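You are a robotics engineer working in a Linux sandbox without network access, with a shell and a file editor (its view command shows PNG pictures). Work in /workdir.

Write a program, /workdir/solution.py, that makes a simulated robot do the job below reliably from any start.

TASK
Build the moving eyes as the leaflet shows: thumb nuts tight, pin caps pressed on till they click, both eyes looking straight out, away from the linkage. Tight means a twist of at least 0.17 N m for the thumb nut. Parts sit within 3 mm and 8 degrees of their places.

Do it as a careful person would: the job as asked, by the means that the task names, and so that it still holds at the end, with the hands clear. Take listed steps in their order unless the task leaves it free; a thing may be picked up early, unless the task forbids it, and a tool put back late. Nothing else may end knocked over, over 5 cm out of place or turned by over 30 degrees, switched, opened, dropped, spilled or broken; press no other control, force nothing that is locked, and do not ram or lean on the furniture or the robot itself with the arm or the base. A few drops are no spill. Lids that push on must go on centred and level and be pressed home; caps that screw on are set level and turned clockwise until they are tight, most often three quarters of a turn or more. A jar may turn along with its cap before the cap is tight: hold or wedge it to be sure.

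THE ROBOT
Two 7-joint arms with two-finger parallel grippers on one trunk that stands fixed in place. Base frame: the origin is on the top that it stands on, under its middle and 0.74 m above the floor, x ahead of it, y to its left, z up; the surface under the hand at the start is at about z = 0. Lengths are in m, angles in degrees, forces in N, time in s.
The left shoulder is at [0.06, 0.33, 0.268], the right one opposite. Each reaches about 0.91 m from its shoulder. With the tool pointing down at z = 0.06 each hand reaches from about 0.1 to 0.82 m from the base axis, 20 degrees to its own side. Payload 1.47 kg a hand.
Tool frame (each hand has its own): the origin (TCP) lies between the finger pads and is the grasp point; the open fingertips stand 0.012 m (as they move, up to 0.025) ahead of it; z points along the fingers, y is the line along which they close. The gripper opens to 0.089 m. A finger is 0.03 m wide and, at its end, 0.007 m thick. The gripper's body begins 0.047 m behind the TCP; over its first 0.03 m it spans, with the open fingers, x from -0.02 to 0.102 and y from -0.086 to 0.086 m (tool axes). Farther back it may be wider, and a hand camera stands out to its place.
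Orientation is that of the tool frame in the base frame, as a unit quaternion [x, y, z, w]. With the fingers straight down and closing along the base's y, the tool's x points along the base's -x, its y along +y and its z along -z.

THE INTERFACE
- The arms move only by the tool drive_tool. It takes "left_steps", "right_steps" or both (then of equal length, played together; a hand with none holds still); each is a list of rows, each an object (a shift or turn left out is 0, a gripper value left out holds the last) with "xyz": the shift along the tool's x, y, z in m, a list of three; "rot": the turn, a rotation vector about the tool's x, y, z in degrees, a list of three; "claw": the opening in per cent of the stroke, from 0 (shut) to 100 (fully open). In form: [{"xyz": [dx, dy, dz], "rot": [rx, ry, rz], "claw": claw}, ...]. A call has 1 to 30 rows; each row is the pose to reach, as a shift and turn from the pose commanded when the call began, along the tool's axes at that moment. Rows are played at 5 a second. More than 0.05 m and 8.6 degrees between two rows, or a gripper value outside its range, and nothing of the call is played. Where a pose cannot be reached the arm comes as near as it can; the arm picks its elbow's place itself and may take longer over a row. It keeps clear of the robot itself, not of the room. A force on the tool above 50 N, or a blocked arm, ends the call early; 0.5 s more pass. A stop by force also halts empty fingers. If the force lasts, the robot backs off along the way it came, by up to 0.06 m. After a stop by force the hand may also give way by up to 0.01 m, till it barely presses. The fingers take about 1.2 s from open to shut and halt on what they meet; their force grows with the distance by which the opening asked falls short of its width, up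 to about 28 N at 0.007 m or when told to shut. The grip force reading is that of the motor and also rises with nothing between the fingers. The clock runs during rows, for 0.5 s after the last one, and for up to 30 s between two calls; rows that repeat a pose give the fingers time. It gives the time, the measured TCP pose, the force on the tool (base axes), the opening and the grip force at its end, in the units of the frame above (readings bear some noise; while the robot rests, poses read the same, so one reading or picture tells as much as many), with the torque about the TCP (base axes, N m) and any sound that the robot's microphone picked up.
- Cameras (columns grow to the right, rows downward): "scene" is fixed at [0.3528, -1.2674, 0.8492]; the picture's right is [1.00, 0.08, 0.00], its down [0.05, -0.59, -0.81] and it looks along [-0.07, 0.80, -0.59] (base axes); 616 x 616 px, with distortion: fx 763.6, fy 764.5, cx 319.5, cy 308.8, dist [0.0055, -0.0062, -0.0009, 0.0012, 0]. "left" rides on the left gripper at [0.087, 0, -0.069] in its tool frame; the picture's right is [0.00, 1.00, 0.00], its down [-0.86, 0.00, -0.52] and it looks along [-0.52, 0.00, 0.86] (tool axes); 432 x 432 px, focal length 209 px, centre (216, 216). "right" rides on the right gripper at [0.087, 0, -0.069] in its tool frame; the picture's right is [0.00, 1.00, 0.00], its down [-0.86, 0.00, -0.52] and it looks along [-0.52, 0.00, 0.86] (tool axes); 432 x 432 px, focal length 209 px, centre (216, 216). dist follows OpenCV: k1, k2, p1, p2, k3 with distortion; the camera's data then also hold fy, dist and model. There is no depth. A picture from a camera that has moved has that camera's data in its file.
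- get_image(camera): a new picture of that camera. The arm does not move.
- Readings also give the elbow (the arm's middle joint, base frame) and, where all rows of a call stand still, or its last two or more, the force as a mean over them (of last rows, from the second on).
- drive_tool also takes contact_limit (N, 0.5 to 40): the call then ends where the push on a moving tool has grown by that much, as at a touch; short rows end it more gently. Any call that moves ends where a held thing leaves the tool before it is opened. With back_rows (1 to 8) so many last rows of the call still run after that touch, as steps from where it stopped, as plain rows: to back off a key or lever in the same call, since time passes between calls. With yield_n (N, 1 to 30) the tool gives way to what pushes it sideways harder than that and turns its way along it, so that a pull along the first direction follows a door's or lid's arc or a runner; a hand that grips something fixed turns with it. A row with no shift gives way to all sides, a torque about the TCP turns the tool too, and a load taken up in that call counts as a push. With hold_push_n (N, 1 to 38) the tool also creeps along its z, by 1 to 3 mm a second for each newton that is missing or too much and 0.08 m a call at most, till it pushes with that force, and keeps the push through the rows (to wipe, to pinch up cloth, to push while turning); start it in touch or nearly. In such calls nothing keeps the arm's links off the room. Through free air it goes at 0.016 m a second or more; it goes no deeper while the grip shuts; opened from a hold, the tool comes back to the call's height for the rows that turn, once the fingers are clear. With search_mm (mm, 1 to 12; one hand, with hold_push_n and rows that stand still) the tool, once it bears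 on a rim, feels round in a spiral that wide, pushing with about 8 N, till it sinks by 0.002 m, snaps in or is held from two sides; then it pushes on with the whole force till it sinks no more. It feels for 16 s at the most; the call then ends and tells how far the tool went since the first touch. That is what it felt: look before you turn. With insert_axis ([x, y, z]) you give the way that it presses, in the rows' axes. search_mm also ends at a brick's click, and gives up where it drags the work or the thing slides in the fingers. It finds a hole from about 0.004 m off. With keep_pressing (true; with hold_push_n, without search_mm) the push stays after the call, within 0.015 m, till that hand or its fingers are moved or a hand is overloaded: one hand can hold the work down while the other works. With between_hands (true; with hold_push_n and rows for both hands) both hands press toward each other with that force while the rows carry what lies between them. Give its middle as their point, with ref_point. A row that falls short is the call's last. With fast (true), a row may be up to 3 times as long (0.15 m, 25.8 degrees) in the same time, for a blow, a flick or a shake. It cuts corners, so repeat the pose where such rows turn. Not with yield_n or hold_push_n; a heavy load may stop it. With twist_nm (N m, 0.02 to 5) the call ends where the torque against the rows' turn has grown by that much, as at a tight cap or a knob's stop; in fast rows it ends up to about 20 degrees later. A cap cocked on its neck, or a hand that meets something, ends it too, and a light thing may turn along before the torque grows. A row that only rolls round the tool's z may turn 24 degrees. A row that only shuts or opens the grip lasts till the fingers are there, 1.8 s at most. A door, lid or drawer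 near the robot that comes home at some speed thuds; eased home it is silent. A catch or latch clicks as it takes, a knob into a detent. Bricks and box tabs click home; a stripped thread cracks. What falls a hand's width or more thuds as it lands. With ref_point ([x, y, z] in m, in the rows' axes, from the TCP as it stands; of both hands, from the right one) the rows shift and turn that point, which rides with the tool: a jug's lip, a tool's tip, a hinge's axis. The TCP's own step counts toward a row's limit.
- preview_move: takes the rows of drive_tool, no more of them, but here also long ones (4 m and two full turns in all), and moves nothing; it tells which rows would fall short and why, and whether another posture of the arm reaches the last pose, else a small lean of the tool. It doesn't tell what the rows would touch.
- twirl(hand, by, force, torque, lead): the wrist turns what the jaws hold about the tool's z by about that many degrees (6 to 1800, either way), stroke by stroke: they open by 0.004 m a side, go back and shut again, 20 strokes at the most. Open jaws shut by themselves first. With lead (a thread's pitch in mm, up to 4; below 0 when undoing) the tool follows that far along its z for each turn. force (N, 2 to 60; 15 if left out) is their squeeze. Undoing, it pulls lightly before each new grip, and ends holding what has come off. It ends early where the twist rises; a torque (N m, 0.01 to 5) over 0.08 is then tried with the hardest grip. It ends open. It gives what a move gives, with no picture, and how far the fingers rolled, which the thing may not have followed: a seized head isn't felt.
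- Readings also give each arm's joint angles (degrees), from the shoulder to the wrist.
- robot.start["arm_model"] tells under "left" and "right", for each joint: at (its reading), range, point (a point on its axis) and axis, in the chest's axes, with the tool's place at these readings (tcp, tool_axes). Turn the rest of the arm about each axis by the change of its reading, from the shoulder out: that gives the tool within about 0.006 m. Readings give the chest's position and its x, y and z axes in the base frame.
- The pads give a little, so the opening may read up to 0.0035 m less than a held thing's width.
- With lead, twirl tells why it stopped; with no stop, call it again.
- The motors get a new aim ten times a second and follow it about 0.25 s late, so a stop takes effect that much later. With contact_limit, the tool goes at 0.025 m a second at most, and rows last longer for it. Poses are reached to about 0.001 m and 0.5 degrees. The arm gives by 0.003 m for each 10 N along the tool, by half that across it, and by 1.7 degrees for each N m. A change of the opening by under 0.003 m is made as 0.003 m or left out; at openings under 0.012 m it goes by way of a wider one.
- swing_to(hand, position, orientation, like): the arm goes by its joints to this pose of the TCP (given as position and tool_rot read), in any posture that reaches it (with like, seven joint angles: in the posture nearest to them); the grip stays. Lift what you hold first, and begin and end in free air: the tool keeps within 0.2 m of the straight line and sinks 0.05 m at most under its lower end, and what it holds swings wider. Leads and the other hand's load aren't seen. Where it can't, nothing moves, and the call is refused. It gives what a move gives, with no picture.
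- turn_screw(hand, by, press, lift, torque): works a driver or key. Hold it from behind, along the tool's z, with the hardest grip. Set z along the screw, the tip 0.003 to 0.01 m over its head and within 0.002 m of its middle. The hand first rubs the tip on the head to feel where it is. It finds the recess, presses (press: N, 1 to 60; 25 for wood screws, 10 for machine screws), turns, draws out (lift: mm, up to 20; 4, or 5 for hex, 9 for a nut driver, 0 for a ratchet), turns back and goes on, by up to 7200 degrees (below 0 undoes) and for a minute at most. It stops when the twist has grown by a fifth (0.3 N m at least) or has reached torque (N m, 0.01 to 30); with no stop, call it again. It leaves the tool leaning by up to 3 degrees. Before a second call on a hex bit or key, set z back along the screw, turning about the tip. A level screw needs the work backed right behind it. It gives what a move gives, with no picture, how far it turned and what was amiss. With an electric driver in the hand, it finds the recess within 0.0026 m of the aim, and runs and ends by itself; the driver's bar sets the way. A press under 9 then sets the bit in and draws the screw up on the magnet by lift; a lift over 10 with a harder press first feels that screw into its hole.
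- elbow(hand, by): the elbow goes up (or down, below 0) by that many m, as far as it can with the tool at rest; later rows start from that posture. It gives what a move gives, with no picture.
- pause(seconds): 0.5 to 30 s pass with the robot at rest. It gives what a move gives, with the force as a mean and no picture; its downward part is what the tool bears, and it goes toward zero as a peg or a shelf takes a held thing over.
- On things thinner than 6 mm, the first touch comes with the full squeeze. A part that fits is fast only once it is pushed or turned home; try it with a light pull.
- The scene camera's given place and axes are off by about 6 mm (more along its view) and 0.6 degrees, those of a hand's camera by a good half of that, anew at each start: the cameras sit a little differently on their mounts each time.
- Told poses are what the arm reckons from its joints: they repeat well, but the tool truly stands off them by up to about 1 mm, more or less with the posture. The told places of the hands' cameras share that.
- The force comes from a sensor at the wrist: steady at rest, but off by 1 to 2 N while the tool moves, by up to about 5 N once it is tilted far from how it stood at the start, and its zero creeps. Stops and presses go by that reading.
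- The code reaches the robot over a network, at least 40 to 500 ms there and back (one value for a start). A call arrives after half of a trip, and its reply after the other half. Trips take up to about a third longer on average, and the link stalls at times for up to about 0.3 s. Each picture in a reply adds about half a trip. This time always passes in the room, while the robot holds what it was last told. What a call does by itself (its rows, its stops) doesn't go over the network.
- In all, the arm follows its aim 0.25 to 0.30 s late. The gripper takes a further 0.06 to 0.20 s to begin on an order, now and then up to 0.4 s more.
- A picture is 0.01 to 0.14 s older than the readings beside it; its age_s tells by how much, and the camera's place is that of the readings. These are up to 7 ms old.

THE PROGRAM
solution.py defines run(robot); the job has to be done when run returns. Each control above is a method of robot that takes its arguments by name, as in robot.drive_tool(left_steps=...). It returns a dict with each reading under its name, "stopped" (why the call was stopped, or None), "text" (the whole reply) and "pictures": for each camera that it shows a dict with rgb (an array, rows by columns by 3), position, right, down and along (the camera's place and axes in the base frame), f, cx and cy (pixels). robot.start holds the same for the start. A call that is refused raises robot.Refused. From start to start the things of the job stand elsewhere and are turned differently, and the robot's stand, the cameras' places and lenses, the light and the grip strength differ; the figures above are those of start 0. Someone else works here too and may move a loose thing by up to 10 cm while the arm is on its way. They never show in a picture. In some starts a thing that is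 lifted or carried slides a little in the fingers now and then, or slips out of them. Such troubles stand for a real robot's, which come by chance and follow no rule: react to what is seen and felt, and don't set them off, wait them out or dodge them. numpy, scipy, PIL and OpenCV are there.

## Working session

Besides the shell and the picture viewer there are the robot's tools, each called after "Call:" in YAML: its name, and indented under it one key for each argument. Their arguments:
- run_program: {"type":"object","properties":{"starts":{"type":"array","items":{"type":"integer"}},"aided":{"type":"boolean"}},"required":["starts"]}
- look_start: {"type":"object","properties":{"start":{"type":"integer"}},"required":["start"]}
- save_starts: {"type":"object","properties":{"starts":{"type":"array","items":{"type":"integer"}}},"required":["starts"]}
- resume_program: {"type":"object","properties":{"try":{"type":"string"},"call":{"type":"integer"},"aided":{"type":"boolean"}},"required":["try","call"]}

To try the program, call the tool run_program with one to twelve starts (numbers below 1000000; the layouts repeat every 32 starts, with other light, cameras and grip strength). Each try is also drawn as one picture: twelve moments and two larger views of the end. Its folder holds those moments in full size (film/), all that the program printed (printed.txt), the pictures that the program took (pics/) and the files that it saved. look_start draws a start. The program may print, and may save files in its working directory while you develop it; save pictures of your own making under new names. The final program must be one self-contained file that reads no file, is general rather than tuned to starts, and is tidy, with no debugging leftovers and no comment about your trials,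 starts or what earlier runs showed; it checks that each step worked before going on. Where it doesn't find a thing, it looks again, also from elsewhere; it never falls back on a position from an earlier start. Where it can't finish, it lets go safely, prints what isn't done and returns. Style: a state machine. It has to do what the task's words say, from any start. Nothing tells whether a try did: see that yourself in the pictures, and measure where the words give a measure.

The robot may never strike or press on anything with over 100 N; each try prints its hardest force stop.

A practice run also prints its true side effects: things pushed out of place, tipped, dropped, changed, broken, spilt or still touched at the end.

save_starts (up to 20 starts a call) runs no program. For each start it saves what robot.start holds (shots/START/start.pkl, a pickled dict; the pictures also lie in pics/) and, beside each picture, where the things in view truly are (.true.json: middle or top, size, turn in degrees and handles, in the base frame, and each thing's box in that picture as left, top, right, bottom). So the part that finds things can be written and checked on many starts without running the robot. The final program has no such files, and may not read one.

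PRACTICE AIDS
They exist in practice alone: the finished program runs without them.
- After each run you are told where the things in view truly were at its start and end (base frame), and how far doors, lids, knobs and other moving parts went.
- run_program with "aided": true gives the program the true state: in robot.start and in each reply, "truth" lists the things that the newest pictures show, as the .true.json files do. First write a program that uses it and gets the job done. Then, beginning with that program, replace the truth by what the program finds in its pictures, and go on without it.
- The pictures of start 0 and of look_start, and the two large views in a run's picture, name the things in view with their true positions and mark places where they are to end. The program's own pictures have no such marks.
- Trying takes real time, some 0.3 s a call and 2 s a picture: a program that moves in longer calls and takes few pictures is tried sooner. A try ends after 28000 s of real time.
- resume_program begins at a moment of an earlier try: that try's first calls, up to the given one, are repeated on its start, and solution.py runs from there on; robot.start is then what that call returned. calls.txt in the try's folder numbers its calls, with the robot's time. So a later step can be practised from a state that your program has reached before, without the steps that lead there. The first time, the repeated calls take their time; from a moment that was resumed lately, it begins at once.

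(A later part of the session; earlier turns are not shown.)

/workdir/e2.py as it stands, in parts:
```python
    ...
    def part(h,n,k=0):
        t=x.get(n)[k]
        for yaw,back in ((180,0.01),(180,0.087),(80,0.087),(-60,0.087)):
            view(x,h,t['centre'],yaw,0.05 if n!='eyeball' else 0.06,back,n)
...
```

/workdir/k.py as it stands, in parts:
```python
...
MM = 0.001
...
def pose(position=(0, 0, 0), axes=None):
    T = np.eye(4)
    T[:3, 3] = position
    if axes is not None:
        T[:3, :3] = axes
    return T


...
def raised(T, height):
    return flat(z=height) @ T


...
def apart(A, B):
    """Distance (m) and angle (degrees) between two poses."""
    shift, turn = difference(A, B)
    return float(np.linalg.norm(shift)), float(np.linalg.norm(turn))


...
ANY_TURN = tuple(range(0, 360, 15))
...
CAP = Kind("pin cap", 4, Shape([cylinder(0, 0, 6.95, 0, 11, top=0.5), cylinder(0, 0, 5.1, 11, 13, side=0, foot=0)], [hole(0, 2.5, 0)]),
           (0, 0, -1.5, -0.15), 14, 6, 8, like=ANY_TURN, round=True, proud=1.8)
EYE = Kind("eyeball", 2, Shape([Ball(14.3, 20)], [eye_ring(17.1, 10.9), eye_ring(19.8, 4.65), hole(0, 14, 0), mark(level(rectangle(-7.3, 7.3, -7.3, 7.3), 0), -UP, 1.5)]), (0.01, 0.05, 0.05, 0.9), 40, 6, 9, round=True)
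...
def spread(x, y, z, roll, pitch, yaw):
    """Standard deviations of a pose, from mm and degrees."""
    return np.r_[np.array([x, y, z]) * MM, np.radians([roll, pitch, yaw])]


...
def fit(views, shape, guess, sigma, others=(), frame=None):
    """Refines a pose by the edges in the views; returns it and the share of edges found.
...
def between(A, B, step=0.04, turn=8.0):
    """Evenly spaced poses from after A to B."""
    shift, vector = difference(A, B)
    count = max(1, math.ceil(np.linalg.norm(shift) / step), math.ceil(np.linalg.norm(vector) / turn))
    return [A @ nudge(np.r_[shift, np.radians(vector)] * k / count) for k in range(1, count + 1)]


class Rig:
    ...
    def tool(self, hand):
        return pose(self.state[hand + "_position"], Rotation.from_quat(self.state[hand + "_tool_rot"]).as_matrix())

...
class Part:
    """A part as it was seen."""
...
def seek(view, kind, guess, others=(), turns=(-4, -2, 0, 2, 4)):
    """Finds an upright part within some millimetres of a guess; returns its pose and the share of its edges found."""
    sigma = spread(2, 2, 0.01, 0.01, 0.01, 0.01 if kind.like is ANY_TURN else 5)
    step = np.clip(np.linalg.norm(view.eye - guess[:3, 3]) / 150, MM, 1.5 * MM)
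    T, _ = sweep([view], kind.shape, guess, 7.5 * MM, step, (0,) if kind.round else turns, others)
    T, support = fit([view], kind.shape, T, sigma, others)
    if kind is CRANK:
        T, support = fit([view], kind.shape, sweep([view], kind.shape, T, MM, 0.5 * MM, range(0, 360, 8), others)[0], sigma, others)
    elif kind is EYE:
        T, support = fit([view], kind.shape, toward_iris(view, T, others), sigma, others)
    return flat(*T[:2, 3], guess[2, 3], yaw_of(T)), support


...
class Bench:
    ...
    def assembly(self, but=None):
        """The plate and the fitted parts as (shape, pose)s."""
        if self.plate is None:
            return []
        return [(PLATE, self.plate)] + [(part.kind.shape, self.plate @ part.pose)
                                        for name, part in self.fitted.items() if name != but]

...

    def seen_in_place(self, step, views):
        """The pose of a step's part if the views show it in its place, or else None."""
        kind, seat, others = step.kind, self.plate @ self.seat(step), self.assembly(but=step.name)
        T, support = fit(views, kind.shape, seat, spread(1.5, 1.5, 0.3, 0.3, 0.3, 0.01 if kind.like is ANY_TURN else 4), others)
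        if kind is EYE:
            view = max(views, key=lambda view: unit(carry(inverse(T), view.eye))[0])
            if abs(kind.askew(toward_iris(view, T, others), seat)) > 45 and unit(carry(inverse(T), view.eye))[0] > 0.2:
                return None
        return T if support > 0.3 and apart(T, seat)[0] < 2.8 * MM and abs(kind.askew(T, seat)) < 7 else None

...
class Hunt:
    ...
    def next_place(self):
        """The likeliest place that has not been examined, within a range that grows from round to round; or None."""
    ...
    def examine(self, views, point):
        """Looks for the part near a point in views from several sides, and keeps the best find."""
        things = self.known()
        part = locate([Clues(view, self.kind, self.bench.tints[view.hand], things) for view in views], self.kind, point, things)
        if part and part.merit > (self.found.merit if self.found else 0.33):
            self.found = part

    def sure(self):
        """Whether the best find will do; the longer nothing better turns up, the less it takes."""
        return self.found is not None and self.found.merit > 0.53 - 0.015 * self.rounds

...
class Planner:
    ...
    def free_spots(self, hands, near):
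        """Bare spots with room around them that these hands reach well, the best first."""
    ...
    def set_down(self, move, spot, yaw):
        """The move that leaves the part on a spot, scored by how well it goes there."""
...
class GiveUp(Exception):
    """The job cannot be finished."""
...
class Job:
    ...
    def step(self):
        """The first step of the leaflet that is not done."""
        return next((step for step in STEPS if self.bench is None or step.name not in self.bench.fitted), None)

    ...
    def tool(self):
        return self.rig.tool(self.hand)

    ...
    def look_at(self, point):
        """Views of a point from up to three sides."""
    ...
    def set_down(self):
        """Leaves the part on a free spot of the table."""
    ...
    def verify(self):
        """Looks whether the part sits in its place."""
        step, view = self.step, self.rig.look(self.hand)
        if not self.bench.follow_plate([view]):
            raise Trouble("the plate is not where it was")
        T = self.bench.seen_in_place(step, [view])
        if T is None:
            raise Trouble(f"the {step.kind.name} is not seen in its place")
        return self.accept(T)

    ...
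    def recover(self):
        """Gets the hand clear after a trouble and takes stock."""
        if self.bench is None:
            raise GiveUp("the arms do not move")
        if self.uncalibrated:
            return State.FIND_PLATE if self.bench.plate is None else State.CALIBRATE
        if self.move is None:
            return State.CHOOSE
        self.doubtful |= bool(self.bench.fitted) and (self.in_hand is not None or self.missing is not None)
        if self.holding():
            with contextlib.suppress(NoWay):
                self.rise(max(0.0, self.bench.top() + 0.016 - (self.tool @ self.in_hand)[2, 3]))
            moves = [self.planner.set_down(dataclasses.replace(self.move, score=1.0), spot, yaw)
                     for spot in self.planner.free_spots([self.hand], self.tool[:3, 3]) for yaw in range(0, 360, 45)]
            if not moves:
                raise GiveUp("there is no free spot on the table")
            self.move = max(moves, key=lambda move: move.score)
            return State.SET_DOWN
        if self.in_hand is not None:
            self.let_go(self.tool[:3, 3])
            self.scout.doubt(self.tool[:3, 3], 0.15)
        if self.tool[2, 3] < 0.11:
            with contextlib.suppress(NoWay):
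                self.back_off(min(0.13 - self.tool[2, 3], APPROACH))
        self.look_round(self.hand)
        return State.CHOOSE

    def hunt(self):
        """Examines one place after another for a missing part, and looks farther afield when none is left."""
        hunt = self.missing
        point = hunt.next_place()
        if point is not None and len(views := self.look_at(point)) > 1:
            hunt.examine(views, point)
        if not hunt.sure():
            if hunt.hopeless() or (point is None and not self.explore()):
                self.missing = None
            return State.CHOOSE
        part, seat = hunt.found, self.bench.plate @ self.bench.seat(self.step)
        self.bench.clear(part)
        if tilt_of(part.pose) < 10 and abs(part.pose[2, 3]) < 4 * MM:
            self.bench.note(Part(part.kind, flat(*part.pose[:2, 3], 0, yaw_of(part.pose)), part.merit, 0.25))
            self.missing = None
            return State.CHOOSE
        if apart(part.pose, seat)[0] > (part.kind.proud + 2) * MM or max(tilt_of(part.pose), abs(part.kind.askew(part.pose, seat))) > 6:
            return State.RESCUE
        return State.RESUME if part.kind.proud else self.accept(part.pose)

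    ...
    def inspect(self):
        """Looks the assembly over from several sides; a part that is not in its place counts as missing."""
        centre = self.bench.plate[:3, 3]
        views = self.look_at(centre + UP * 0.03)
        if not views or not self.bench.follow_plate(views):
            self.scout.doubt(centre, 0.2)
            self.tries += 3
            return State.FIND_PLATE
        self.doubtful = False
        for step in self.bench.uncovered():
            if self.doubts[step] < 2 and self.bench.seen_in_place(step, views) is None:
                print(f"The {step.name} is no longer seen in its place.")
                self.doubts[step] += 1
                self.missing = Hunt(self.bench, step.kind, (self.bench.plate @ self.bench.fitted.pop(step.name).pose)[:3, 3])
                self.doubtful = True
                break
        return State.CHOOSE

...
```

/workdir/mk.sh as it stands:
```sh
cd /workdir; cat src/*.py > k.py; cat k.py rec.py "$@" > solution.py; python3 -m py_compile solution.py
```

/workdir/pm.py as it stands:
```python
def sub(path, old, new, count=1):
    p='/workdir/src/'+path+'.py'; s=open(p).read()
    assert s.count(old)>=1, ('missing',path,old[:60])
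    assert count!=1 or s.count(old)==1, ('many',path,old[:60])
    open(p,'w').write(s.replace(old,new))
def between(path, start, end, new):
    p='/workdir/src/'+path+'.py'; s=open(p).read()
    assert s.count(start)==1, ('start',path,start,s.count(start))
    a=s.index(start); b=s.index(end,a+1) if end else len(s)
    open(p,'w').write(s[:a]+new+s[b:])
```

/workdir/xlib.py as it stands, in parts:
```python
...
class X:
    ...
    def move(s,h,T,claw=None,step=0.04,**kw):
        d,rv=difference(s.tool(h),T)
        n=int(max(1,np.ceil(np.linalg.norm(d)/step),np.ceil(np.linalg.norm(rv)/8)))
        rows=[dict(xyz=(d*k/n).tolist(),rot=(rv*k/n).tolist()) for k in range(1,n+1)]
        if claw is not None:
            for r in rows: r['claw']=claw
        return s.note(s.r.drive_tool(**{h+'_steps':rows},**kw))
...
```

```bash
cd /workdir && cat > p_.py <<'EOF'
from pm import *
between('k_bench','''    def seen_in_place(self''','''        if kind is EYE:
            view = max''','''    def seen_in_place(self, step, views, least, proud=0.0):
        """The pose of a step's part if the views show such a share of its edges in its place, or up to so many mm over it."""
        kind, seat, others = step.kind, self.plate @ self.seat(step), self.assembly(but=step.name)
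        sigma = spread(1.5, 1.5, 0.3 + proud, 0.3, 0.3, 0.01 if kind.like is ANY_TURN else 4)
        fits = [fit(views, kind.shape, raised(seat, height * MM), sigma, others) for height in np.arange(0, proud + 1, 2)]
        T, support = max(fits, key=lambda result: result[1])
''')
sub('k_bench','''return T if support > 0.3 and apart(T, seat)[0] < 2.8 * MM and''','''return T if support > least and apart(T, seat)[0] < (2.8 + proud) * MM and''')
sub('m_job','''T = self.bench.seen_in_place(step, [view])''','''T = self.bench.seen_in_place(step, [view], 0.3 if step.kind is CAP else 0.48)''')
sub('m_job','''self.bench.seen_in_place(step, views) is None''','''self.bench.seen_in_place(step, views, 0.4) is None''')
between('m_job','''        hunt = self.missing
        point = hunt.next_place()''','''        if not hunt.sure():''','''        hunt, seat = self.missing, self.bench.plate @ self.bench.seat(self.step)
        point = hunt.next_place()
        if point is not None and len(views := self.look_at(point)) > 1:
            hunt.examine(views, point)
            if np.linalg.norm(seat[:2, 3] - point[:2]) < 0.06:
                T = self.bench.seen_in_place(self.step, views, 0.52, hunt.kind.proud)
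                hunt.found = hunt.found if T is None else Part(hunt.kind, T, 1.0)
''')
sub('m_job','''        part, seat = hunt.found, self.bench.plate @ self.bench.seat(self.step)
''','''        part, seat = hunt.found, self.bench.plate @ self.bench.seat(self.step)
''')
sub('m_job','''            moves = [self.planner.set_down(dataclasses.replace(self.move, score=1.0), spot, yaw)
                     for spot in self.planner.free_spots([self.hand], self.tool[:3, 3]) for yaw in range(0, 360, 45)]
            if not moves:
                raise GiveUp("there is no free spot on the table")
            self.move = max(moves, key=lambda move: move.score)
''','''            spots = [*self.planner.free_spots([self.hand], self.tool[:3, 3]), self.move.part.pose[:3, 3]]
            moves = [self.planner.set_down(dataclasses.replace(self.move, score=1.0), spot, yaw)
                     for spot in spots for yaw in range(0, 360, 45)]
            self.move = max(moves, key=lambda move: move.score)
            if self.move.score <= 0:
                raise GiveUp("there is no free spot on the table")
''')
EOF
python3 p_.py; grep -n "seen_in_place" src/* ; sh mk.sh; cat drop.py; python3 -m pyflakes k.py 2>/dev/null | head
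```

```text
src/k_bench.py:141:    def seen_in_place(self, step, views, least, proud=0.0):
src/m_job.py:521:        T = self.bench.seen_in_place(step, [view], 0.3 if step.kind is CAP else 0.48)
src/m_job.py:607:                T = self.bench.seen_in_place(self.step, views, 0.52, hunt.kind.proud)
src/m_job.py:666:            if self.doubts[step] < 2 and self.bench.seen_in_place(step, views, 0.4) is None:

# ---- drop hook
import random as _random
_follow=Rig.follow; _dropped=set(); _rng=[None]
def _dropping(self,hand,poses,rest=2):
    j=JOB[0]
    if _rng[0] is None: _rng[0]=_random.Random(int(self.robot.start['left_position'][0]*1e4)+SEED)
    rng=_rng[0]
    if TAG[0].endswith('carry') and j.in_hand is not None and hand==j.hand and j.step.name not in _dropped and len(poses)>4:
        _dropped.add(j.step.name)
        if rng.random()<DROP:
            k=rng.randint(3,min(len(poses),19)); part=poses[:k]; w=j.move.width
            if rng.random()<TIP:
                _follow(self,hand,part); T=self.tool(hand); U=raised(T,0.02)@turned(y=rng.choice([35,50]))
                if j.planner.comfort(hand,U,w,j.bench.clutter(),0.01)>0:
                    try: _follow(self,hand,between(T,U))
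                    except NoWay: pass
                self.grip(hand,w+0.015); _follow(self,hand,between(self.tool(hand),T))
            else:
                rows=self.rows(hand,part+part[-1:]*2)
                for r in rows[max(k-4,0):]: r['claw']=100*(w+0.015)/STROKE
                self.drive(hand,rows)
            self.grip(hand,w-SQUEEZE)
            raise Trouble('DROPPED')
    return _follow(self,hand,poses,rest)
Rig.follow=_dropping
DROP,TIP,SEED=0.5,0.6,0
```

```bash
cd /workdir && ls runs | grep -E '^0(19|2[0-9])' | tr '\n' ' '; df -h . | tail -1; du -sh runs
```

```text
019_start18 020_start18 020_start21 020_start3 020_start7 021_start10 021_start11 021_start12 021_start17 021_start2 021_start21 021_start3 021_start4 021_start6 021_start7 021_start8 021_start9 022_start2 023_start11 023_start12 023_start4 023_start9 024_start1 024_start13 024_start14 024_start15 024_start16 024_start19 024_start20 024_start22 024_start23 024_start24 024_start25 024_start5 025_start20 026_start20 027_start22 028_start0 028_start15 028_start16 028_start20 028_start22 028_start26 028_start27 028_start28 028_start29 028_start30 028_start31 028_start5 029_start30 /dev/vda        252G  7.0G   75G   9% /
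5.2G	runs
```

Call:
run_program:
  starts: [32,47,48,52,58,59,60,61,62,49,50,34]
  aided: true

```text
start 32: the program ran to its end; ended at 1348 s after 704 calls; force stops 0; side effects: none; picture: runs/031_start32/film.png
truly, at the start (base frame, m): eye drive plate middle [0.381, -0.175, 0.024], turned -135.0 degrees; white spacer middle [0.488, -0.27, 0.009], turned -58.0 degrees; blue eye lever middle [0.179, -0.185, 0.013], turned -145.0 degrees; white spacer middle [0.05, -0.059, 0.009], turned -84.0 degrees; blue eye lever middle [0.245, 0.13, 0.013], turned -125.0 degrees; eyeball middle [0.244, 0.042, 0.017], turned -54.0 degrees; gear motor middle [0.477, -0.338, 0.017], turned -33.0 degrees; motor strap middle [0.286, -0.379, 0.004], turned -114.0 degrees; orange crank wheel middle [0.557, -0.298, 0.014], turned -108.0 degrees; green link middle [0.573, -0.221, 0.004], turned -27.0 degrees; thumb nut middle [0.405, -0.476, 0.007], turned 68.0 degrees; thumb nut middle [0.71, -0.111, 0.007], turned 164.0 degrees; pin cap middle [0.381, -0.388, 0.007], turned -23.0 degrees; pin cap middle [0.439, -0.375, 0.007], turned 64.0 degrees; leaflet middle [0.529, 0.062, 0.133], turned -44.0 degrees; claw tip middle [0.602, -0.425, 0.03], turned -45.0 degrees
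truly, at the end (base frame, m): eye drive plate middle [0.38, -0.176, 0.024], turned -135.0 degrees; white spacer middle [0.391, -0.084, 0.018], turned -35.0 degrees; blue eye lever middle [0.408, -0.099, 0.04], turned -41.0 degrees; eyeball middle [0.391, -0.084, 0.054], turned -134.0 degrees; white spacer middle [0.335, -0.141, 0.018], turned -51.0 degrees; blue eye lever middle [0.352, -0.156, 0.04], turned -42.0 degrees; eyeball middle [0.335, -0.141, 0.054], turned -133.0 degrees; gear motor middle [0.364, -0.246, 0.025], turned -135.0 degrees; motor strap middle [0.348, -0.264, 0.035], turned -45.0 degrees; orange crank wheel middle [0.381, -0.229, 0.047], turned -139.0 degrees; red tie bar middle [0.396, -0.143, 0.049], turned 45.0 degrees; green link middle [0.384, -0.181, 0.049], turned -107.0 degrees; thumb nut middle [0.326, -0.242, 0.045], turned 104.0 degrees; thumb nut middle [0.369, -0.285, 0.045], turned -90.0 degrees; pin cap middle [0.373, -0.22, 0.06], turned 177.0 degrees; pin cap middle [0.396, -0.143, 0.06], turned 9.0 degrees
The second nut is tight.
The first nut is tight.
second spacer, approach: the spacer is not where it was
The moving eyes are built.
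real 1845s robot 1348s calls 704 pics 145

start 47: the program ran to its end; ended at 1532 s after 860 calls; force stops 0; side effects: none; picture: runs/031_start47/film.png
truly, at the start (base frame, m): eye drive plate middle [0.296, 0.301, 0.024], turned -90.0 degrees; white spacer middle [0.159, 0.402, 0.009], turned -3.0 degrees; blue eye lever middle [0.24, 0.462, 0.013], turned 153.0 degrees; eyeball middle [0.425, 0.327, 0.017], turned -109.0 degrees; white spacer middle [0.277, 0.515, 0.009], turned -59.0 degrees; blue eye lever middle [0.346, 0.59, 0.013], turned 35.0 degrees; eyeball middle [0.212, 0.613, 0.017], turned 156.0 degrees; gear motor middle [0.115, 0.189, 0.017], turned 88.0 degrees; motor strap middle [0.428, 0.227, 0.004], turned 119.0 degrees; orange crank wheel middle [0.249, 0.118, 0.014], turned 166.0 degrees; red tie bar middle [0.541, 0.577, 0.012], turned 23.0 degrees; green link middle [0.381, 0.141, 0.004], turned 25.0 degrees; thumb nut middle [0.302, 0.072, 0.007], turned 170.0 degrees; thumb nut middle [0.418, -0.014, 0.007], turned 147.0 degrees; pin cap middle [0.317, 0.511, 0.007], turned -150.0 degrees; pin cap middle [0.196, 0.543, 0.007], turned -171.0 degrees
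truly, at the end (base frame, m): eye drive plate middle [0.295, 0.299, 0.024], turned -90.0 degrees; white spacer middle [0.239, 0.291, 0.018], turned -67.0 degrees; blue eye lever middle [0.261, 0.291, 0.04], turned -1.0 degrees; eyeball middle [0.239, 0.371, 0.054], turned -87.0 degrees; white spacer middle [0.239, 0.371, 0.018], turned -37.0 degrees; blue eye lever middle [0.261, 0.371, 0.04], turned 0.0 degrees; eyeball middle [0.238, 0.291, 0.054], turned -91.0 degrees; gear motor middle [0.334, 0.237, 0.025], turned -91.0 degrees; motor strap middle [0.335, 0.214, 0.035], turned -180.0 degrees; orange crank wheel middle [0.335, 0.261, 0.047], turned -91.0 degrees; red tie bar middle [0.284, 0.331, 0.049], turned -90.0 degrees; green link middle [0.303, 0.296, 0.049], turned 119.0 degrees; thumb nut middle [0.304, 0.213, 0.045], turned 179.0 degrees; thumb nut middle [0.364, 0.213, 0.045], turned -86.0 degrees; pin cap middle [0.322, 0.261, 0.06], turned 158.0 degrees; pin cap middle [0.283, 0.331, 0.06], turned 120.0 degrees
The second nut is tight.
The first nut is tight.
The moving eyes are built.
real 2057s robot 1532s calls 860 pics 153

start 48: the program ran to its end; ended at 4370 s after 1367 calls; force stops 0; side effects: none; picture: runs/031_start48/film.png
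truly, at the start (base frame, m): eye drive plate middle [0.272, -0.274, 0.024], turned -134.0 degrees; white spacer middle [0.099, 0.108, 0.009], turned -140.0 degrees; blue eye lever middle [0.274, -0.081, 0.013], turned 19.0 degrees; eyeball middle [0.169, -0.009, 0.017], turned 13.0 degrees; white spacer middle [0.28, 0.129, 0.009], turned -92.0 degrees; blue eye lever middle [0.249, 0.176, 0.013], turned 29.0 degrees; eyeball middle [0.231, 0.037, 0.017], turned 126.0 degrees; gear motor middle [0.372, -0.45, 0.017], turned -153.0 degrees; motor strap middle [0.621, -0.252, 0.004], turned -134.0 degrees; orange crank wheel middle [0.443, -0.106, 0.014], turned 7.0 degrees; red tie bar middle [0.17, -0.137, 0.012], turned 120.0 degrees; green link middle [0.359, -0.023, 0.004], turned -133.0 degrees; thumb nut middle [0.52, -0.25, 0.007], turned 94.0 degrees; thumb nut middle [0.34, -0.134, 0.007], turned -2.0 degrees; pin cap middle [0.217, -0.047, 0.007], turned 104.0 degrees; pin cap middle [0.36, 0.208, 0.007], turned -145.0 degrees
truly, at the end (base frame, m): eye drive plate middle [0.271, -0.276, 0.024], turned -134.0 degrees; white spacer middle [0.099, 0.108, 0.009], turned -140.0 degrees; blue eye lever middle [0.274, -0.081, 0.013], turned 19.0 degrees; eyeball middle [0.169, -0.009, 0.017], turned 13.0 degrees; white spacer middle [0.28, 0.129, 0.009], turned -92.0 degrees; blue eye lever middle [0.249, 0.176, 0.013], turned 29.0 degrees; eyeball middle [0.231, 0.037, 0.017], turned 126.0 degrees; gear motor middle [0.256, -0.346, 0.026], turned -134.0 degrees; motor strap middle [0.239, -0.364, 0.035], turned -45.0 degrees; orange crank wheel middle [0.443, -0.106, 0.014], turned 7.0 degrees; red tie bar middle [0.17, -0.137, 0.012], turned 120.0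 degrees; green link middle [0.359, -0.023, 0.004], turned -133.0 degrees; thumb nut middle [0.261, -0.384, 0.045], turned 94.0 degrees; thumb nut middle [0.218, -0.343, 0.046], turned 178.0 degrees; pin cap middle [0.217, -0.047, 0.007], turned 104.0 degrees
strap, approach: the motor strap is not where it was
strap, approach: the motor strap is not where it was
strap, approach: the motor strap is not where it was
strap, approach: the motor strap is not where it was
second nut, grasp: the thumb nut is not where it was
second nut, carry: the right hand has no way to [ 0.274 -0.36   0.138]
second nut, carry: the right hand has no way to [ 0.283 -0.37   0.138]
second nut, carry: the right hand has no way to [ 0.248 -0.406  0.098]
second nut, carry: the right hand has no way to [ 0.286 -0.382  0.097]
second nut, carry: the right hand has no way to [ 0.261 -0.356  0.138]
second nut, carry: the right hand has no way to [ 0.239 -0.396  0.138]
second nut, set_down: the part slipped out of the right hand
second nut, approach: the thumb nut is not where it was
second nut, carry: the right hand has no way to [ 0.262 -0.409  0.097]
second nut, carry: the right hand has no way to [ 0.236 -0.371  0.138]
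second nut, run_down: the nut is not on its stud
first spacer, tighten: the second nut does not get tight
first spacer, tighten: the second nut does not get tight
first spacer, tighten: the second nut does not get tight
first spacer, tighten: the second nut does not get tight
first spacer, tighten: the second nut does not get tight
first spacer, tighten: the second nut does not get tight
first spacer, tighten: the second nut does not get tight
first spacer, tighten: the second nut does not get tight
first spacer, tighten: the second nut does not get tight
first spacer, tighten: the second nut does not get tight
first spacer, tighten: the second nut does not get tight
first spacer, tighten: the second nut does not get tight
first spacer, tighten: the second nut does not get tight
first spacer, tighten: the second nut does not get tight
first spacer, tighten: the second nut does not get tight
first spacer, tighten: the second nut does not get tight
first spacer, tighten: the second nut does not get tight
first spacer, tighten: the second nut does not get tight
first spacer, tighten: the second nut does not get tight
first spacer, tighten: the second nut does not get tight
first spacer, tighten: the second nut does not get tight
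Giving up: too many tries have failed.
Not done: first spacer, second spacer, first lever, second lever, crank, tie bar, link, first lever's cap, second lever's cap, tie bar's cap, crank's 
real 5674s robot 4369s calls 1359 pics 183

start 52: the program ran to its end; ended at 1505 s after 776 calls; force stops 0; side effects: none; picture: runs/031_start52/film.png
truly, at the start (base frame, m): eye drive plate middle [0.182, -0.131, 0.024], turned -104.0 degrees; white spacer middle [0.3, 0.085, 0.009], turned 13.0 degrees; blue eye lever middle [0.374, -0.103, 0.013], turned -35.0 degrees; eyeball middle [0.419, -0.004, 0.017], turned -2.0 degrees; white spacer middle [0.46, 0.059, 0.009], turned 110.0 degrees; blue eye lever middle [0.272, 0.148, 0.013], turned 55.0 degrees; eyeball middle [0.409, 0.144, 0.017], turned 74.0 degrees; gear motor middle [0.263, -0.343, 0.017], turned 166.0 degrees; motor strap middle [0.365, -0.191, 0.004], turned -68.0 degrees; orange crank wheel middle [0.477, -0.079, 0.014], turned 21.0 degrees; red tie bar middle [0.303, 0.32, 0.012], turned 140.0 degrees; green link middle [0.477, -0.224, 0.004], turned -135.0 degrees; thumb nut middle [0.377, -0.264, 0.007], turned -163.0 degrees; thumb nut middle [0.56, -0.335, 0.007], turned -165.0 degrees; pin cap middle [0.571, 0.245, 0.007], turned -158.0 degrees; pin cap middle [0.337, 0.027, 0.007], turned -50.0 degrees
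truly, at the end (base frame, m): eye drive plate middle [0.181, -0.13, 0.024], turned -104.0 degrees; white spacer middle [0.144, -0.046, 0.018], turned -22.0 degrees; blue eye lever middle [0.146, -0.128, 0.04], turned -14.0 degrees; eyeball middle [0.144, -0.046, 0.054], turned -106.0 degrees; white spacer middle [0.125, -0.123, 0.018], turned 67.0 degrees; blue eye lever middle [0.166, -0.051, 0.04], turned -15.0 degrees; eyeball middle [0.124, -0.123, 0.054], turned -104.0 degrees; gear motor middle [0.203, -0.199, 0.025], turned -104.0 degrees; motor strap middle [0.198, -0.222, 0.035], turned 166.0 degrees; orange crank wheel middle [0.209, -0.176, 0.047], turned -102.0 degrees; red tie bar middle [0.178, -0.096, 0.049], turned 75.0 degrees; green link middle [0.187, -0.135, 0.049], turned -77.0 degrees; thumb nut middle [0.168, -0.215, 0.045], turned 166.0 degrees; thumb nut middle [0.227, -0.229, 0.045], turned -64.0 degrees; pin cap middle [0.196, -0.173, 0.06], turned 137.0 degrees; pin cap middle [0.168, -0.134, 0.052], turned -71.0 degrees
The second nut is tight.
The first nut is tight.
link, carry: the part slipped out of the left hand
The moving eyes are built.
real 1958s robot 1505s calls 776 pics 154

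start 58: the program ran to its end; ended at 1375 s after 728 calls; force stops 0; side effects: none; picture: runs/031_start58/film.png
truly, at the start (base frame, m): eye drive plate middle [0.296, -0.199, 0.024], turned -90.0 degrees; blue eye lever middle [0.403, 0.143, 0.013], turned -32.0 degrees; eyeball middle [0.513, 0.103, 0.017], turned -172.0 degrees; white spacer middle [0.369, -0.031, 0.009], turned -146.0 degrees; blue eye lever middle [0.201, 0.013, 0.013], turned -160.0 degrees; eyeball middle [0.434, -0.171, 0.017], turned -21.0 degrees; gear motor middle [0.163, -0.221, 0.017], turned -113.0 degrees; motor strap middle [0.35, -0.394, 0.004], turned 63.0 degrees; orange crank wheel middle [0.261, -0.455, 0.014], turned -4.0 degrees; red tie bar middle [0.437, -0.079, 0.012], turned -82.0 degrees; green link middle [0.257, -0.359, 0.004], turned -25.0 degrees; thumb nut middle [0.445, -0.41, 0.007], turned -81.0 degrees; thumb nut middle [0.421, -0.304, 0.007], turned -92.0 degrees; pin cap middle [0.33, 0.012, 0.007], turned 96.0 degrees; pin cap middle [0.464, 0.055, 0.007], turned -13.0 degrees; pin cap middle [0.178, -0.39, 0.007], turned -76.0 degrees
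truly, at the end (base frame, m): eye drive plate middle [0.294, -0.199, 0.024], turned -91.0 degrees; white spacer middle [0.239, -0.126, 0.018], turned 53.0 degrees; blue eye lever middle [0.26, -0.206, 0.04], turned 1.0 degrees; eyeball middle [0.238, -0.207, 0.054], turned -90.0 degrees; white spacer middle [0.238, -0.206, 0.018], turned -163.0 degrees; blue eye lever middle [0.261, -0.126, 0.04], turned 1.0 degrees; eyeball middle [0.239, -0.127, 0.054], turned -90.0 degrees; gear motor middle [0.332, -0.261, 0.025], turned -91.0 degrees; motor strap middle [0.333, -0.284, 0.035], turned -1.0 degrees; orange crank wheel middle [0.333, -0.237, 0.047], turned -92.0 degrees; red tie bar middle [0.283, -0.165, 0.049], turned -90.0 degrees; green link middle [0.302, -0.201, 0.049], turned -63.0 degrees; thumb nut middle [0.362, -0.285, 0.045], turned 7.0 degrees; thumb nut middle [0.302, -0.285, 0.045], turned -168.0 degrees; pin cap middle [0.283, -0.206, 0.052], turned 92.0 degrees; pin cap middle [0.283, -0.125, 0.052], turned -11.0 degrees
strap, grasp: the motor strap is not where it was
The second nut is tight.
The first nut is tight.
The moving eyes are built.
real 1747s robot 1375s calls 728 pics 148

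start 59: the program ran to its end; ended at 1416 s after 669 calls; force stops 0; side effects: none; picture: runs/031_start59/film.png
truly, at the start (base frame, m): eye drive plate middle [0.349, -0.124, 0.024], turned -48.0 degrees; white spacer middle [0.477, -0.221, 0.009], turned 6.0 degrees; blue eye lever middle [0.144, 0.043, 0.013], turned 55.0 degrees; eyeball middle [0.286, 0.044, 0.017], turned -97.0 degrees; white spacer middle [0.137, -0.051, 0.009], turned 131.0 degrees; blue eye lever middle [0.183, -0.218, 0.013], turned -52.0 degrees; eyeball middle [0.227, 0.137, 0.017], turned 151.0 degrees; gear motor middle [0.699, -0.195, 0.017], turned 63.0 degrees; motor strap middle [0.434, -0.393, 0.004], turned 144.0 degrees; orange crank wheel middle [0.318, -0.367, 0.014], turned -41.0 degrees; red tie bar middle [0.104, -0.159, 0.012], turned -179.0 degrees; green link middle [0.571, -0.321, 0.004], turned 131.0 degrees; thumb nut middle [0.536, -0.164, 0.007], turned 115.0 degrees; thumb nut middle [0.401, -0.467, 0.007], turned -148.0 degrees; pin cap middle [0.181, -0.009, 0.007], turned 23.0 degrees; pin cap middle [0.198, -0.04, 0.007], turned -123.0 degrees
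truly, at the end (base frame, m): eye drive plate middle [0.349, -0.124, 0.024], turned -48.0 degrees; white spacer middle [0.258, -0.108, 0.018], turned 5.0 degrees; blue eye lever middle [0.33, -0.153, 0.04], turned 41.0 degrees; eyeball middle [0.312, -0.168, 0.054], turned -49.0 degrees; white spacer middle [0.312, -0.167, 0.018], turned 158.0 degrees; blue eye lever middle [0.276, -0.093, 0.04], turned 40.0 degrees; eyeball middle [0.259, -0.107, 0.054], turned -50.0 degrees; gear motor middle [0.419, -0.144, 0.025], turned -49.0 degrees; motor strap middle [0.435, -0.161, 0.035], turned -138.0 degrees; orange crank wheel middle [0.403, -0.126, 0.047], turned -46.0 degrees; red tie bar middle [0.32, -0.109, 0.049], turned 132.0 degrees; green link middle [0.357, -0.122, 0.049], turned -20.0 degrees; thumb nut middle [0.457, -0.141, 0.045], turned -93.0 degrees; thumb nut middle [0.413, -0.182, 0.045], turned -120.0 degrees; pin cap middle [0.32, -0.109, 0.06], turned -21.0 degrees; pin cap middle [0.347, -0.138, 0.052], turned -152.0 degrees
The second nut is tight.
The first nut is tight.
The moving eyes are built.
real 1855s robot 1416s calls 669 pics 138

start 60: the program ran to its end; ended at 1305 s after 702 calls; force stops 0; side effects: none; picture: runs/031_start60/film.png
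truly, at the start (base frame, m): eye drive plate middle [0.328, -0.209, 0.024], turned -46.0 degrees; white spacer middle [0.106, 0.049, 0.009], turned -32.0 degrees; blue eye lever middle [0.391, -0.026, 0.013], turned 114.0 degrees; eyeball middle [0.317, 0.204, 0.017], turned -78.0 degrees; white spacer middle [0.291, 0.117, 0.009], turned -146.0 degrees; blue eye lever middle [0.199, 0.09, 0.013], turned -126.0 degrees; eyeball middle [0.131, -0.064, 0.017], turned 128.0 degrees; gear motor middle [0.685, -0.234, 0.017], turned 10.0 degrees; motor strap middle [0.571, -0.313, 0.004], turned 48.0 degrees; orange crank wheel middle [0.441, -0.49, 0.014], turned 3.0 degrees; red tie bar middle [0.249, -0.026, 0.012], turned -135.0 degrees; green link middle [0.451, -0.315, 0.004], turned 79.0 degrees; thumb nut middle [0.447, -0.094, 0.007], turned -131.0 degrees; thumb nut middle [0.49, -0.139, 0.007], turned -143.0 degrees; pin cap middle [0.162, 0.126, 0.007], turned -54.0 degrees; pin cap middle [0.311, 0.052, 0.007], turned 166.0 degrees
truly, at the end (base frame, m): eye drive plate middle [0.329, -0.209, 0.024], turned -46.0 degrees; white spacer middle [0.293, -0.254, 0.018], turned -12.0 degrees; blue eye lever middle [0.31, -0.238, 0.04], turned 43.0 degrees; eyeball middle [0.294, -0.254, 0.054], turned -47.0 degrees; blue eye lever middle [0.254, -0.18, 0.04], turned 44.0 degrees; eyeball middle [0.238, -0.196, 0.054], turned -47.0 degrees; gear motor middle [0.399, -0.227, 0.025], turned -47.0 degrees; motor strap middle [0.416, -0.243, 0.035], turned 44.0 degrees; orange crank wheel middle [0.383, -0.209, 0.047], turned -45.0 degrees; red tie bar middle [0.298, -0.194, 0.049], turned 134.0 degrees; green link middle [0.336, -0.206, 0.049], turned 162.0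 degrees; thumb nut middle [0.394, -0.265, 0.045], turned -152.0 degrees; thumb nut middle [0.437, -0.223, 0.045], turned 2.0 degrees; pin cap middle [0.373, -0.218, 0.06], turned -118.0 degrees; pin cap middle [0.27, -0.165, 0.052], turned 149.0 degrees; pin cap middle [0.298, -0.194, 0.06], turned -149.0 degrees
motor, grasp: the gear motor is not where it was
The second nut is tight.
The first nut is tight.
The moving eyes are built.
real 1786s robot 1305s calls 702 pics 142

start 61: the program ran to its end; ended at 1484 s after 717 calls; force stops 0; side effects: none; picture: runs/031_start61/film.png
truly, at the start (base frame, m): eye drive plate middle [0.277, 0.099, 0.024], turned -179.0 degrees; white spacer middle [0.274, -0.041, 0.009], turned 2.0 degrees; blue eye lever middle [0.34, 0.357, 0.013], turned 11.0 degrees; eyeball middle [0.497, 0.441, 0.017], turned 17.0 degrees; white spacer middle [0.206, 0.227, 0.009], turned 176.0 degrees; blue eye lever middle [0.46, 0.23, 0.013], turned 84.0 degrees; eyeball middle [0.454, 0.102, 0.017], turned -178.0 degrees; gear motor middle [0.438, -0.132, 0.017], turned 65.0 degrees; motor strap middle [0.339, -0.168, 0.004], turned -73.0 degrees; orange crank wheel middle [0.179, -0.212, 0.014], turned -45.0 degrees; red tie bar middle [0.41, 0.317, 0.012], turned -2.0 degrees; green link middle [0.186, -0.114, 0.004], turned -58.0 degrees; thumb nut middle [0.274, -0.097, 0.007], turned 151.0 degrees; thumb nut middle [0.43, -0.226, 0.007], turned -36.0 degrees; pin cap middle [0.398, 0.212, 0.007], turned 25.0 degrees; pin cap middle [0.298, 0.213, 0.007], turned -9.0 degrees
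truly, at the end (base frame, m): eye drive plate middle [0.277, 0.099, 0.024], turned -179.0 degrees; white spacer middle [0.269, 0.156, 0.018], turned 1.0 degrees; blue eye lever middle [0.269, 0.133, 0.04], turned -89.0 degrees; eyeball middle [0.349, 0.157, 0.054], turned -179.0 degrees; white spacer middle [0.349, 0.158, 0.018], turned 172.0 degrees; blue eye lever middle [0.349, 0.135, 0.04], turned -89.0 degrees; eyeball middle [0.269, 0.156, 0.054], turned -179.0 degrees; gear motor middle [0.217, 0.06, 0.025], turned -180.0 degrees; motor strap middle [0.193, 0.059, 0.035], turned -89.0 degrees; orange crank wheel middle [0.241, 0.06, 0.047], turned -176.0 degrees; red tie bar middle [0.309, 0.111, 0.049], turned 1.0 degrees; green link middle [0.275, 0.092, 0.049], turned 29.0 degrees; thumb nut middle [0.192, 0.089, 0.045], turned 152.0 degrees; thumb nut middle [0.193, 0.029, 0.045], turned 118.0 degrees; pin cap middle [0.27, 0.111, 0.052], turned -40.0 degrees; pin cap middle [0.309, 0.111, 0.06], turned 56.0 degrees
The second nut is tight.
The first nut is tight.
The moving eyes are built.
real 2153s robot 1484s calls 717 pics 139

start 62: the program ran to its end; ended at 757 s after 360 calls; force stops 0; side effects: none; picture: runs/031_start62/film.png
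truly, at the start (base frame, m): eye drive plate middle [0.346, -0.142, 0.024], turned -46.0 degrees; white spacer middle [0.133, 0.075, 0.009], turned -169.0 degrees; blue eye lever middle [0.164, -0.217, 0.013], turned -60.0 degrees; eyeball middle [0.202, 0.006, 0.017], turned -127.0 degrees; white spacer middle [0.082, -0.064, 0.009], turned -81.0 degrees; blue eye lever middle [0.223, 0.113, 0.013], turned 8.0 degrees; eyeball middle [0.282, 0.039, 0.017], turned -130.0 degrees; gear motor middle [0.308, -0.34, 0.017], turned 155.0 degrees; motor strap middle [0.411, -0.326, 0.004], turned 26.0 degrees; orange crank wheel middle [0.534, -0.323, 0.014], turned -170.0 degrees; red tie bar middle [0.295, 0.275, 0.012], turned -64.0 degrees; green link middle [0.348, -0.485, 0.004], turned 60.0 degrees; thumb nut middle [0.533, -0.239, 0.007], turned 55.0 degrees; thumb nut middle [0.594, -0.356, 0.007], turned 114.0 degrees; pin cap middle [0.495, -0.205, 0.007], turned -62.0 degrees; pin cap middle [0.175, -0.149, 0.007], turned -9.0 degrees
truly, at the end (base frame, m): eye drive plate middle [0.346, -0.142, 0.024], turned -46.0 degrees; white spacer middle [0.133, 0.075, 0.009], turned -169.0 degrees; blue eye lever middle [0.164, -0.217, 0.013], turned -60.0 degrees; eyeball middle [0.202, 0.006, 0.017], turned -127.0 degrees; white spacer middle [0.082, -0.064, 0.009], turned -81.0 degrees; blue eye lever middle [0.223, 0.113, 0.013], turned 8.0 degrees; eyeball middle [0.282, 0.039, 0.017], turned -130.0 degrees; gear motor middle [0.417, -0.16, 0.025], turned -46.0 degrees; motor strap middle [0.433, -0.176, 0.035], turned 44.0 degrees; orange crank wheel middle [0.534, -0.323, 0.014], turned -170.0 degrees; red tie bar middle [0.295, 0.275, 0.012], turned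 -64.0 degrees; green link middle [0.348, -0.485, 0.004], turned 60.0 degrees; thumb nut middle [0.412, -0.197, 0.045], turned 55.0 degrees; thumb nut middle [0.455, -0.156, 0.045], turned -67.0 degrees; pin cap middle [0.495, -0.205, 0.007], turned -62.0 degrees; pin cap middle [0.175, -0.149, 0.007], turned -9.0 degrees
The second nut is tight.
The first nut is tight.
first spacer, approach: the right hand has no way to [0.134 0.076 0.105]
first spacer, approach: the right hand has no way to [0.134 0.076 0.105]
first spacer, approach: the right hand has no way to [0.134 0.076 0.105]
first spacer, approach: the right hand has no way to [0.134 0.076 0.105]
first spacer, approach: the right hand has no way to [0.134 0.076 0.105]
first spacer, approach: the right hand has no way to [0.134 0.076 0.105]
first spacer, approach: the right hand has no way to [0.134 0.076 0.105]
first spacer, approach: the right hand has no way to [0.134 0.076 0.105]
first spacer, approach: the right hand has no way to [0.134 0.076 0.105]
first spacer, approach: the right hand has no way to [0.132 0.076 0.105]
first spacer, approach: the right hand has no way to [0.132 0.076 0.105]
first spacer, approach: the right hand has no way to [0.134 0.075 0.105]
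first spacer, approach: the right hand has no way to [0.132 0.076 0.105]
first spacer, approach: the right hand has no way to [0.133 0.075 0.105]
first spacer, approach: the right hand has no way to [0.134 0.075 0.105]
first spacer, approach: the right hand has no way to [0.133 0.075 0.105]
first spacer, approach: the right hand has no way to [0.133 0.075 0.105]
first spacer, approach: the right hand has no way to [0.134 0.075 0.105]
first spacer, approach: the right hand has no way to [0.133 0.075 0.105]
first spacer, approach: the right hand has no way to [0.133 0.075 0.105]
first spacer, approach: the right hand has no way to [0.134 0.075 0.105]
Giving up: too many tries have failed.
Not done: first spacer, second spacer, first lever, second lever, crank, tie bar, link, first lever's cap, second lever's cap, tie bar's cap, crank's 
real 891s robot 756s calls 360 pics 91

start 49: the program ran to its end; ended at 1635 s after 746 calls; force stops 0; side effects: none; picture: runs/031_start49/film.png
truly, at the start (base frame, m): eye drive plate middle [0.35, -0.144, 0.024], turned -45.0 degrees; white spacer middle [0.102, -0.027, 0.009], turned -33.0 degrees; blue eye lever middle [0.501, -0.225, 0.013], turned 179.0 degrees; eyeball middle [0.485, -0.085, 0.017], turned 10.0 degrees; white spacer middle [0.161, -0.152, 0.009], turned 179.0 degrees; blue eye lever middle [0.319, 0.057, 0.013], turned -80.0 degrees; eyeball middle [0.389, 0.017, 0.017], turned 123.0 degrees; gear motor middle [0.311, -0.326, 0.017], turned 29.0 degrees; motor strap middle [0.674, -0.204, 0.004], turned -82.0 degrees; orange crank wheel middle [0.381, -0.353, 0.014], turned -20.0 degrees; red tie bar middle [0.218, 0.064, 0.012], turned 120.0 degrees; green link middle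 [0.312, -0.44, 0.004], turned -108.0 degrees; thumb nut middle [0.54, -0.273, 0.007], turned -85.0 degrees; thumb nut middle [0.549, -0.36, 0.007], turned 132.0 degrees; pin cap middle [0.112, -0.068, 0.007], turned 83.0 degrees; pin cap middle [0.219, -0.259, 0.007], turned 114.0 degrees
truly, at the end (base frame, m): eye drive plate middle [0.35, -0.144, 0.024], turned -45.0 degrees; white spacer middle [0.316, -0.19, 0.018], turned -126.0 degrees; blue eye lever middle [0.275, -0.118, 0.04], turned 44.0 degrees; eyeball middle [0.259, -0.134, 0.054], turned -46.0 degrees; white spacer middle [0.259, -0.133, 0.018], turned -172.0 degrees; blue eye lever middle [0.332, -0.174, 0.04], turned 44.0 degrees; eyeball middle [0.316, -0.19, 0.054], turned -46.0 degrees; gear motor middle [0.421, -0.161, 0.025], turned -46.0 degrees; motor strap middle [0.438, -0.177, 0.035], turned 45.0 degrees; orange crank wheel middle [0.404, -0.144, 0.047], turned -44.0 degrees; red tie bar middle [0.319, -0.13, 0.049], turned 135.0 degrees; green link middle [0.357, -0.141, 0.049], turned -17.0 degrees; thumb nut middle [0.416, -0.199, 0.045], turned -76.0 degrees; thumb nut middle [0.459, -0.157, 0.045], turned -44.0 degrees; pin cap middle [0.395, -0.153, 0.06], turned -22.0 degrees; pin cap middle [0.319, -0.13, 0.06], turned 125.0 degrees
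first nut, grasp: the thumb nut is not where it was
The second nut is tight.
The first nut is tight.
The moving eyes are built.
real 2069s robot 1635s calls 746 pics 157

start 50: the program ran to its end; ended at 1164 s after 691 calls; force stops 0; side effects: none; picture: runs/031_start50/film.png
truly, at the start (base frame, m): eye drive plate middle [0.35, -0.144, 0.024], turned -45.0 degrees; white spacer middle [0.259, -0.016, 0.009], turned 125.0 degrees; blue eye lever middle [0.19, -0.046, 0.013], turned 138.0 degrees; eyeball middle [0.216, 0.053, 0.017], turned 71.0 degrees; white spacer middle [0.28, 0.103, 0.009], turned 110.0 degrees; blue eye lever middle [0.214, 0.141, 0.013], turned 144.0 degrees; eyeball middle [0.146, -0.079, 0.017], turned 107.0 degrees; gear motor middle [0.323, -0.322, 0.017], turned -105.0 degrees; motor strap middle [0.387, -0.466, 0.004], turned 133.0 degrees; orange crank wheel middle [0.53, -0.24, 0.014], turned 34.0 degrees; red tie bar middle [0.109, -0.011, 0.012], turned -150.0 degrees; green link middle [0.646, -0.241, 0.004], turned -82.0 degrees; thumb nut middle [0.464, -0.372, 0.007], turned 149.0 degrees; thumb nut middle [0.458, -0.063, 0.007], turned 77.0 degrees; pin cap middle [0.498, -0.1, 0.007], turned -51.0 degrees; pin cap middle [0.393, -0.006, 0.007], turned 83.0 degrees
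truly, at the end (base frame, m): eye drive plate middle [0.349, -0.145, 0.024], turned -46.0 degrees; white spacer middle [0.257, -0.133, 0.018], turned 121.0 degrees; blue eye lever middle [0.33, -0.175, 0.04], turned 43.0 degrees; eyeball middle [0.258, -0.133, 0.054], turned -47.0 degrees; white spacer middle [0.313, -0.19, 0.018], turned 84.0 degrees; blue eye lever middle [0.274, -0.117, 0.04], turned 43.0 degrees; eyeball middle [0.314, -0.191, 0.054], turned -47.0 degrees; gear motor middle [0.419, -0.162, 0.025], turned -46.0 degrees; motor strap middle [0.436, -0.179, 0.035], turned -136.0 degrees; orange crank wheel middle [0.403, -0.145, 0.047], turned -45.0 degrees; red tie bar middle [0.318, -0.131, 0.049], turned -46.0 degrees; green link middle [0.356, -0.142, 0.049], turned -17.0 degrees; thumb nut middle [0.457, -0.159, 0.045], turned -40.0 degrees; thumb nut middle [0.414, -0.201, 0.045], turned 49.0 degrees; pin cap middle [0.394, -0.154, 0.06], turned -56.0 degrees; pin cap middle [0.346, -0.159, 0.052], turned 69.0 degrees
The second nut is tight.
The first nut is tight.
first lever's cap, grasp: the pin cap is not where it was
The moving eyes are built.
real 1546s robot 1164s calls 691 pics 143

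start 34: the program ran to its end; ended at 1420 s after 716 calls; force stops 0; side effects: none; picture: runs/031_start34/film.png
truly, at the start (base frame, m): eye drive plate middle [0.327, -0.149, 0.024], turned -42.0 degrees; white spacer middle [0.498, -0.186, 0.009], turned 24.0 degrees; blue eye lever middle [0.402, -0.019, 0.013], turned -97.0 degrees; eyeball middle [0.281, 0.096, 0.017], turned 28.0 degrees; white spacer middle [0.211, 0.159, 0.009], turned -47.0 degrees; blue eye lever middle [0.1, -0.174, 0.013], turned 101.0 degrees; eyeball middle [0.173, 0.061, 0.017], turned 150.0 degrees; gear motor middle [0.499, -0.441, 0.017], turned -152.0 degrees; motor strap middle [0.562, -0.317, 0.004], turned 174.0 degrees; orange crank wheel middle [0.176, -0.242, 0.014], turned -2.0 degrees; red tie bar middle [0.138, 0.165, 0.012], turned -40.0 degrees; green link middle [0.711, -0.222, 0.004], turned -45.0 degrees; thumb nut middle [0.306, -0.354, 0.007], turned -58.0 degrees; thumb nut middle [0.492, -0.249, 0.007], turned 58.0 degrees; pin cap middle [0.362, 0.061, 0.007], turned 80.0 degrees; pin cap middle [0.155, -0.105, 0.007], turned 177.0 degrees
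truly, at the end (base frame, m): eye drive plate middle [0.325, -0.149, 0.024], turned -43.0 degrees; white spacer middle [0.233, -0.14, 0.018], turned -6.0 degrees; blue eye lever middle [0.249, -0.124, 0.04], turned 46.0 degrees; eyeball middle [0.292, -0.195, 0.054], turned -44.0 degrees; white spacer middle [0.292, -0.195, 0.018], turned -82.0 degrees; blue eye lever middle [0.307, -0.179, 0.04], turned 46.0 degrees; eyeball middle [0.233, -0.14, 0.054], turned -44.0 degrees; gear motor middle [0.396, -0.163, 0.025], turned -43.0 degrees; motor strap middle [0.414, -0.179, 0.035], turned -133.0 degrees; orange crank wheel middle [0.379, -0.146, 0.047], turned -42.0 degrees; red tie bar middle [0.294, -0.135, 0.049], turned -43.0 degrees; green link middle [0.332, -0.145, 0.049], turned -16.0 degrees; thumb nut middle [0.434, -0.158, 0.045], turned 91.0 degrees; thumb nut middle [0.393, -0.201, 0.045], turned 73.0 degrees; pin cap middle [0.294, -0.135, 0.06], turned 13.0 degrees; pin cap middle [0.37, -0.156, 0.06], turned -160.0 degrees
The second nut is tight.
The first nut is tight.
The moving eyes are built.
real 1863s robot 1420s calls 716 pics 146
```

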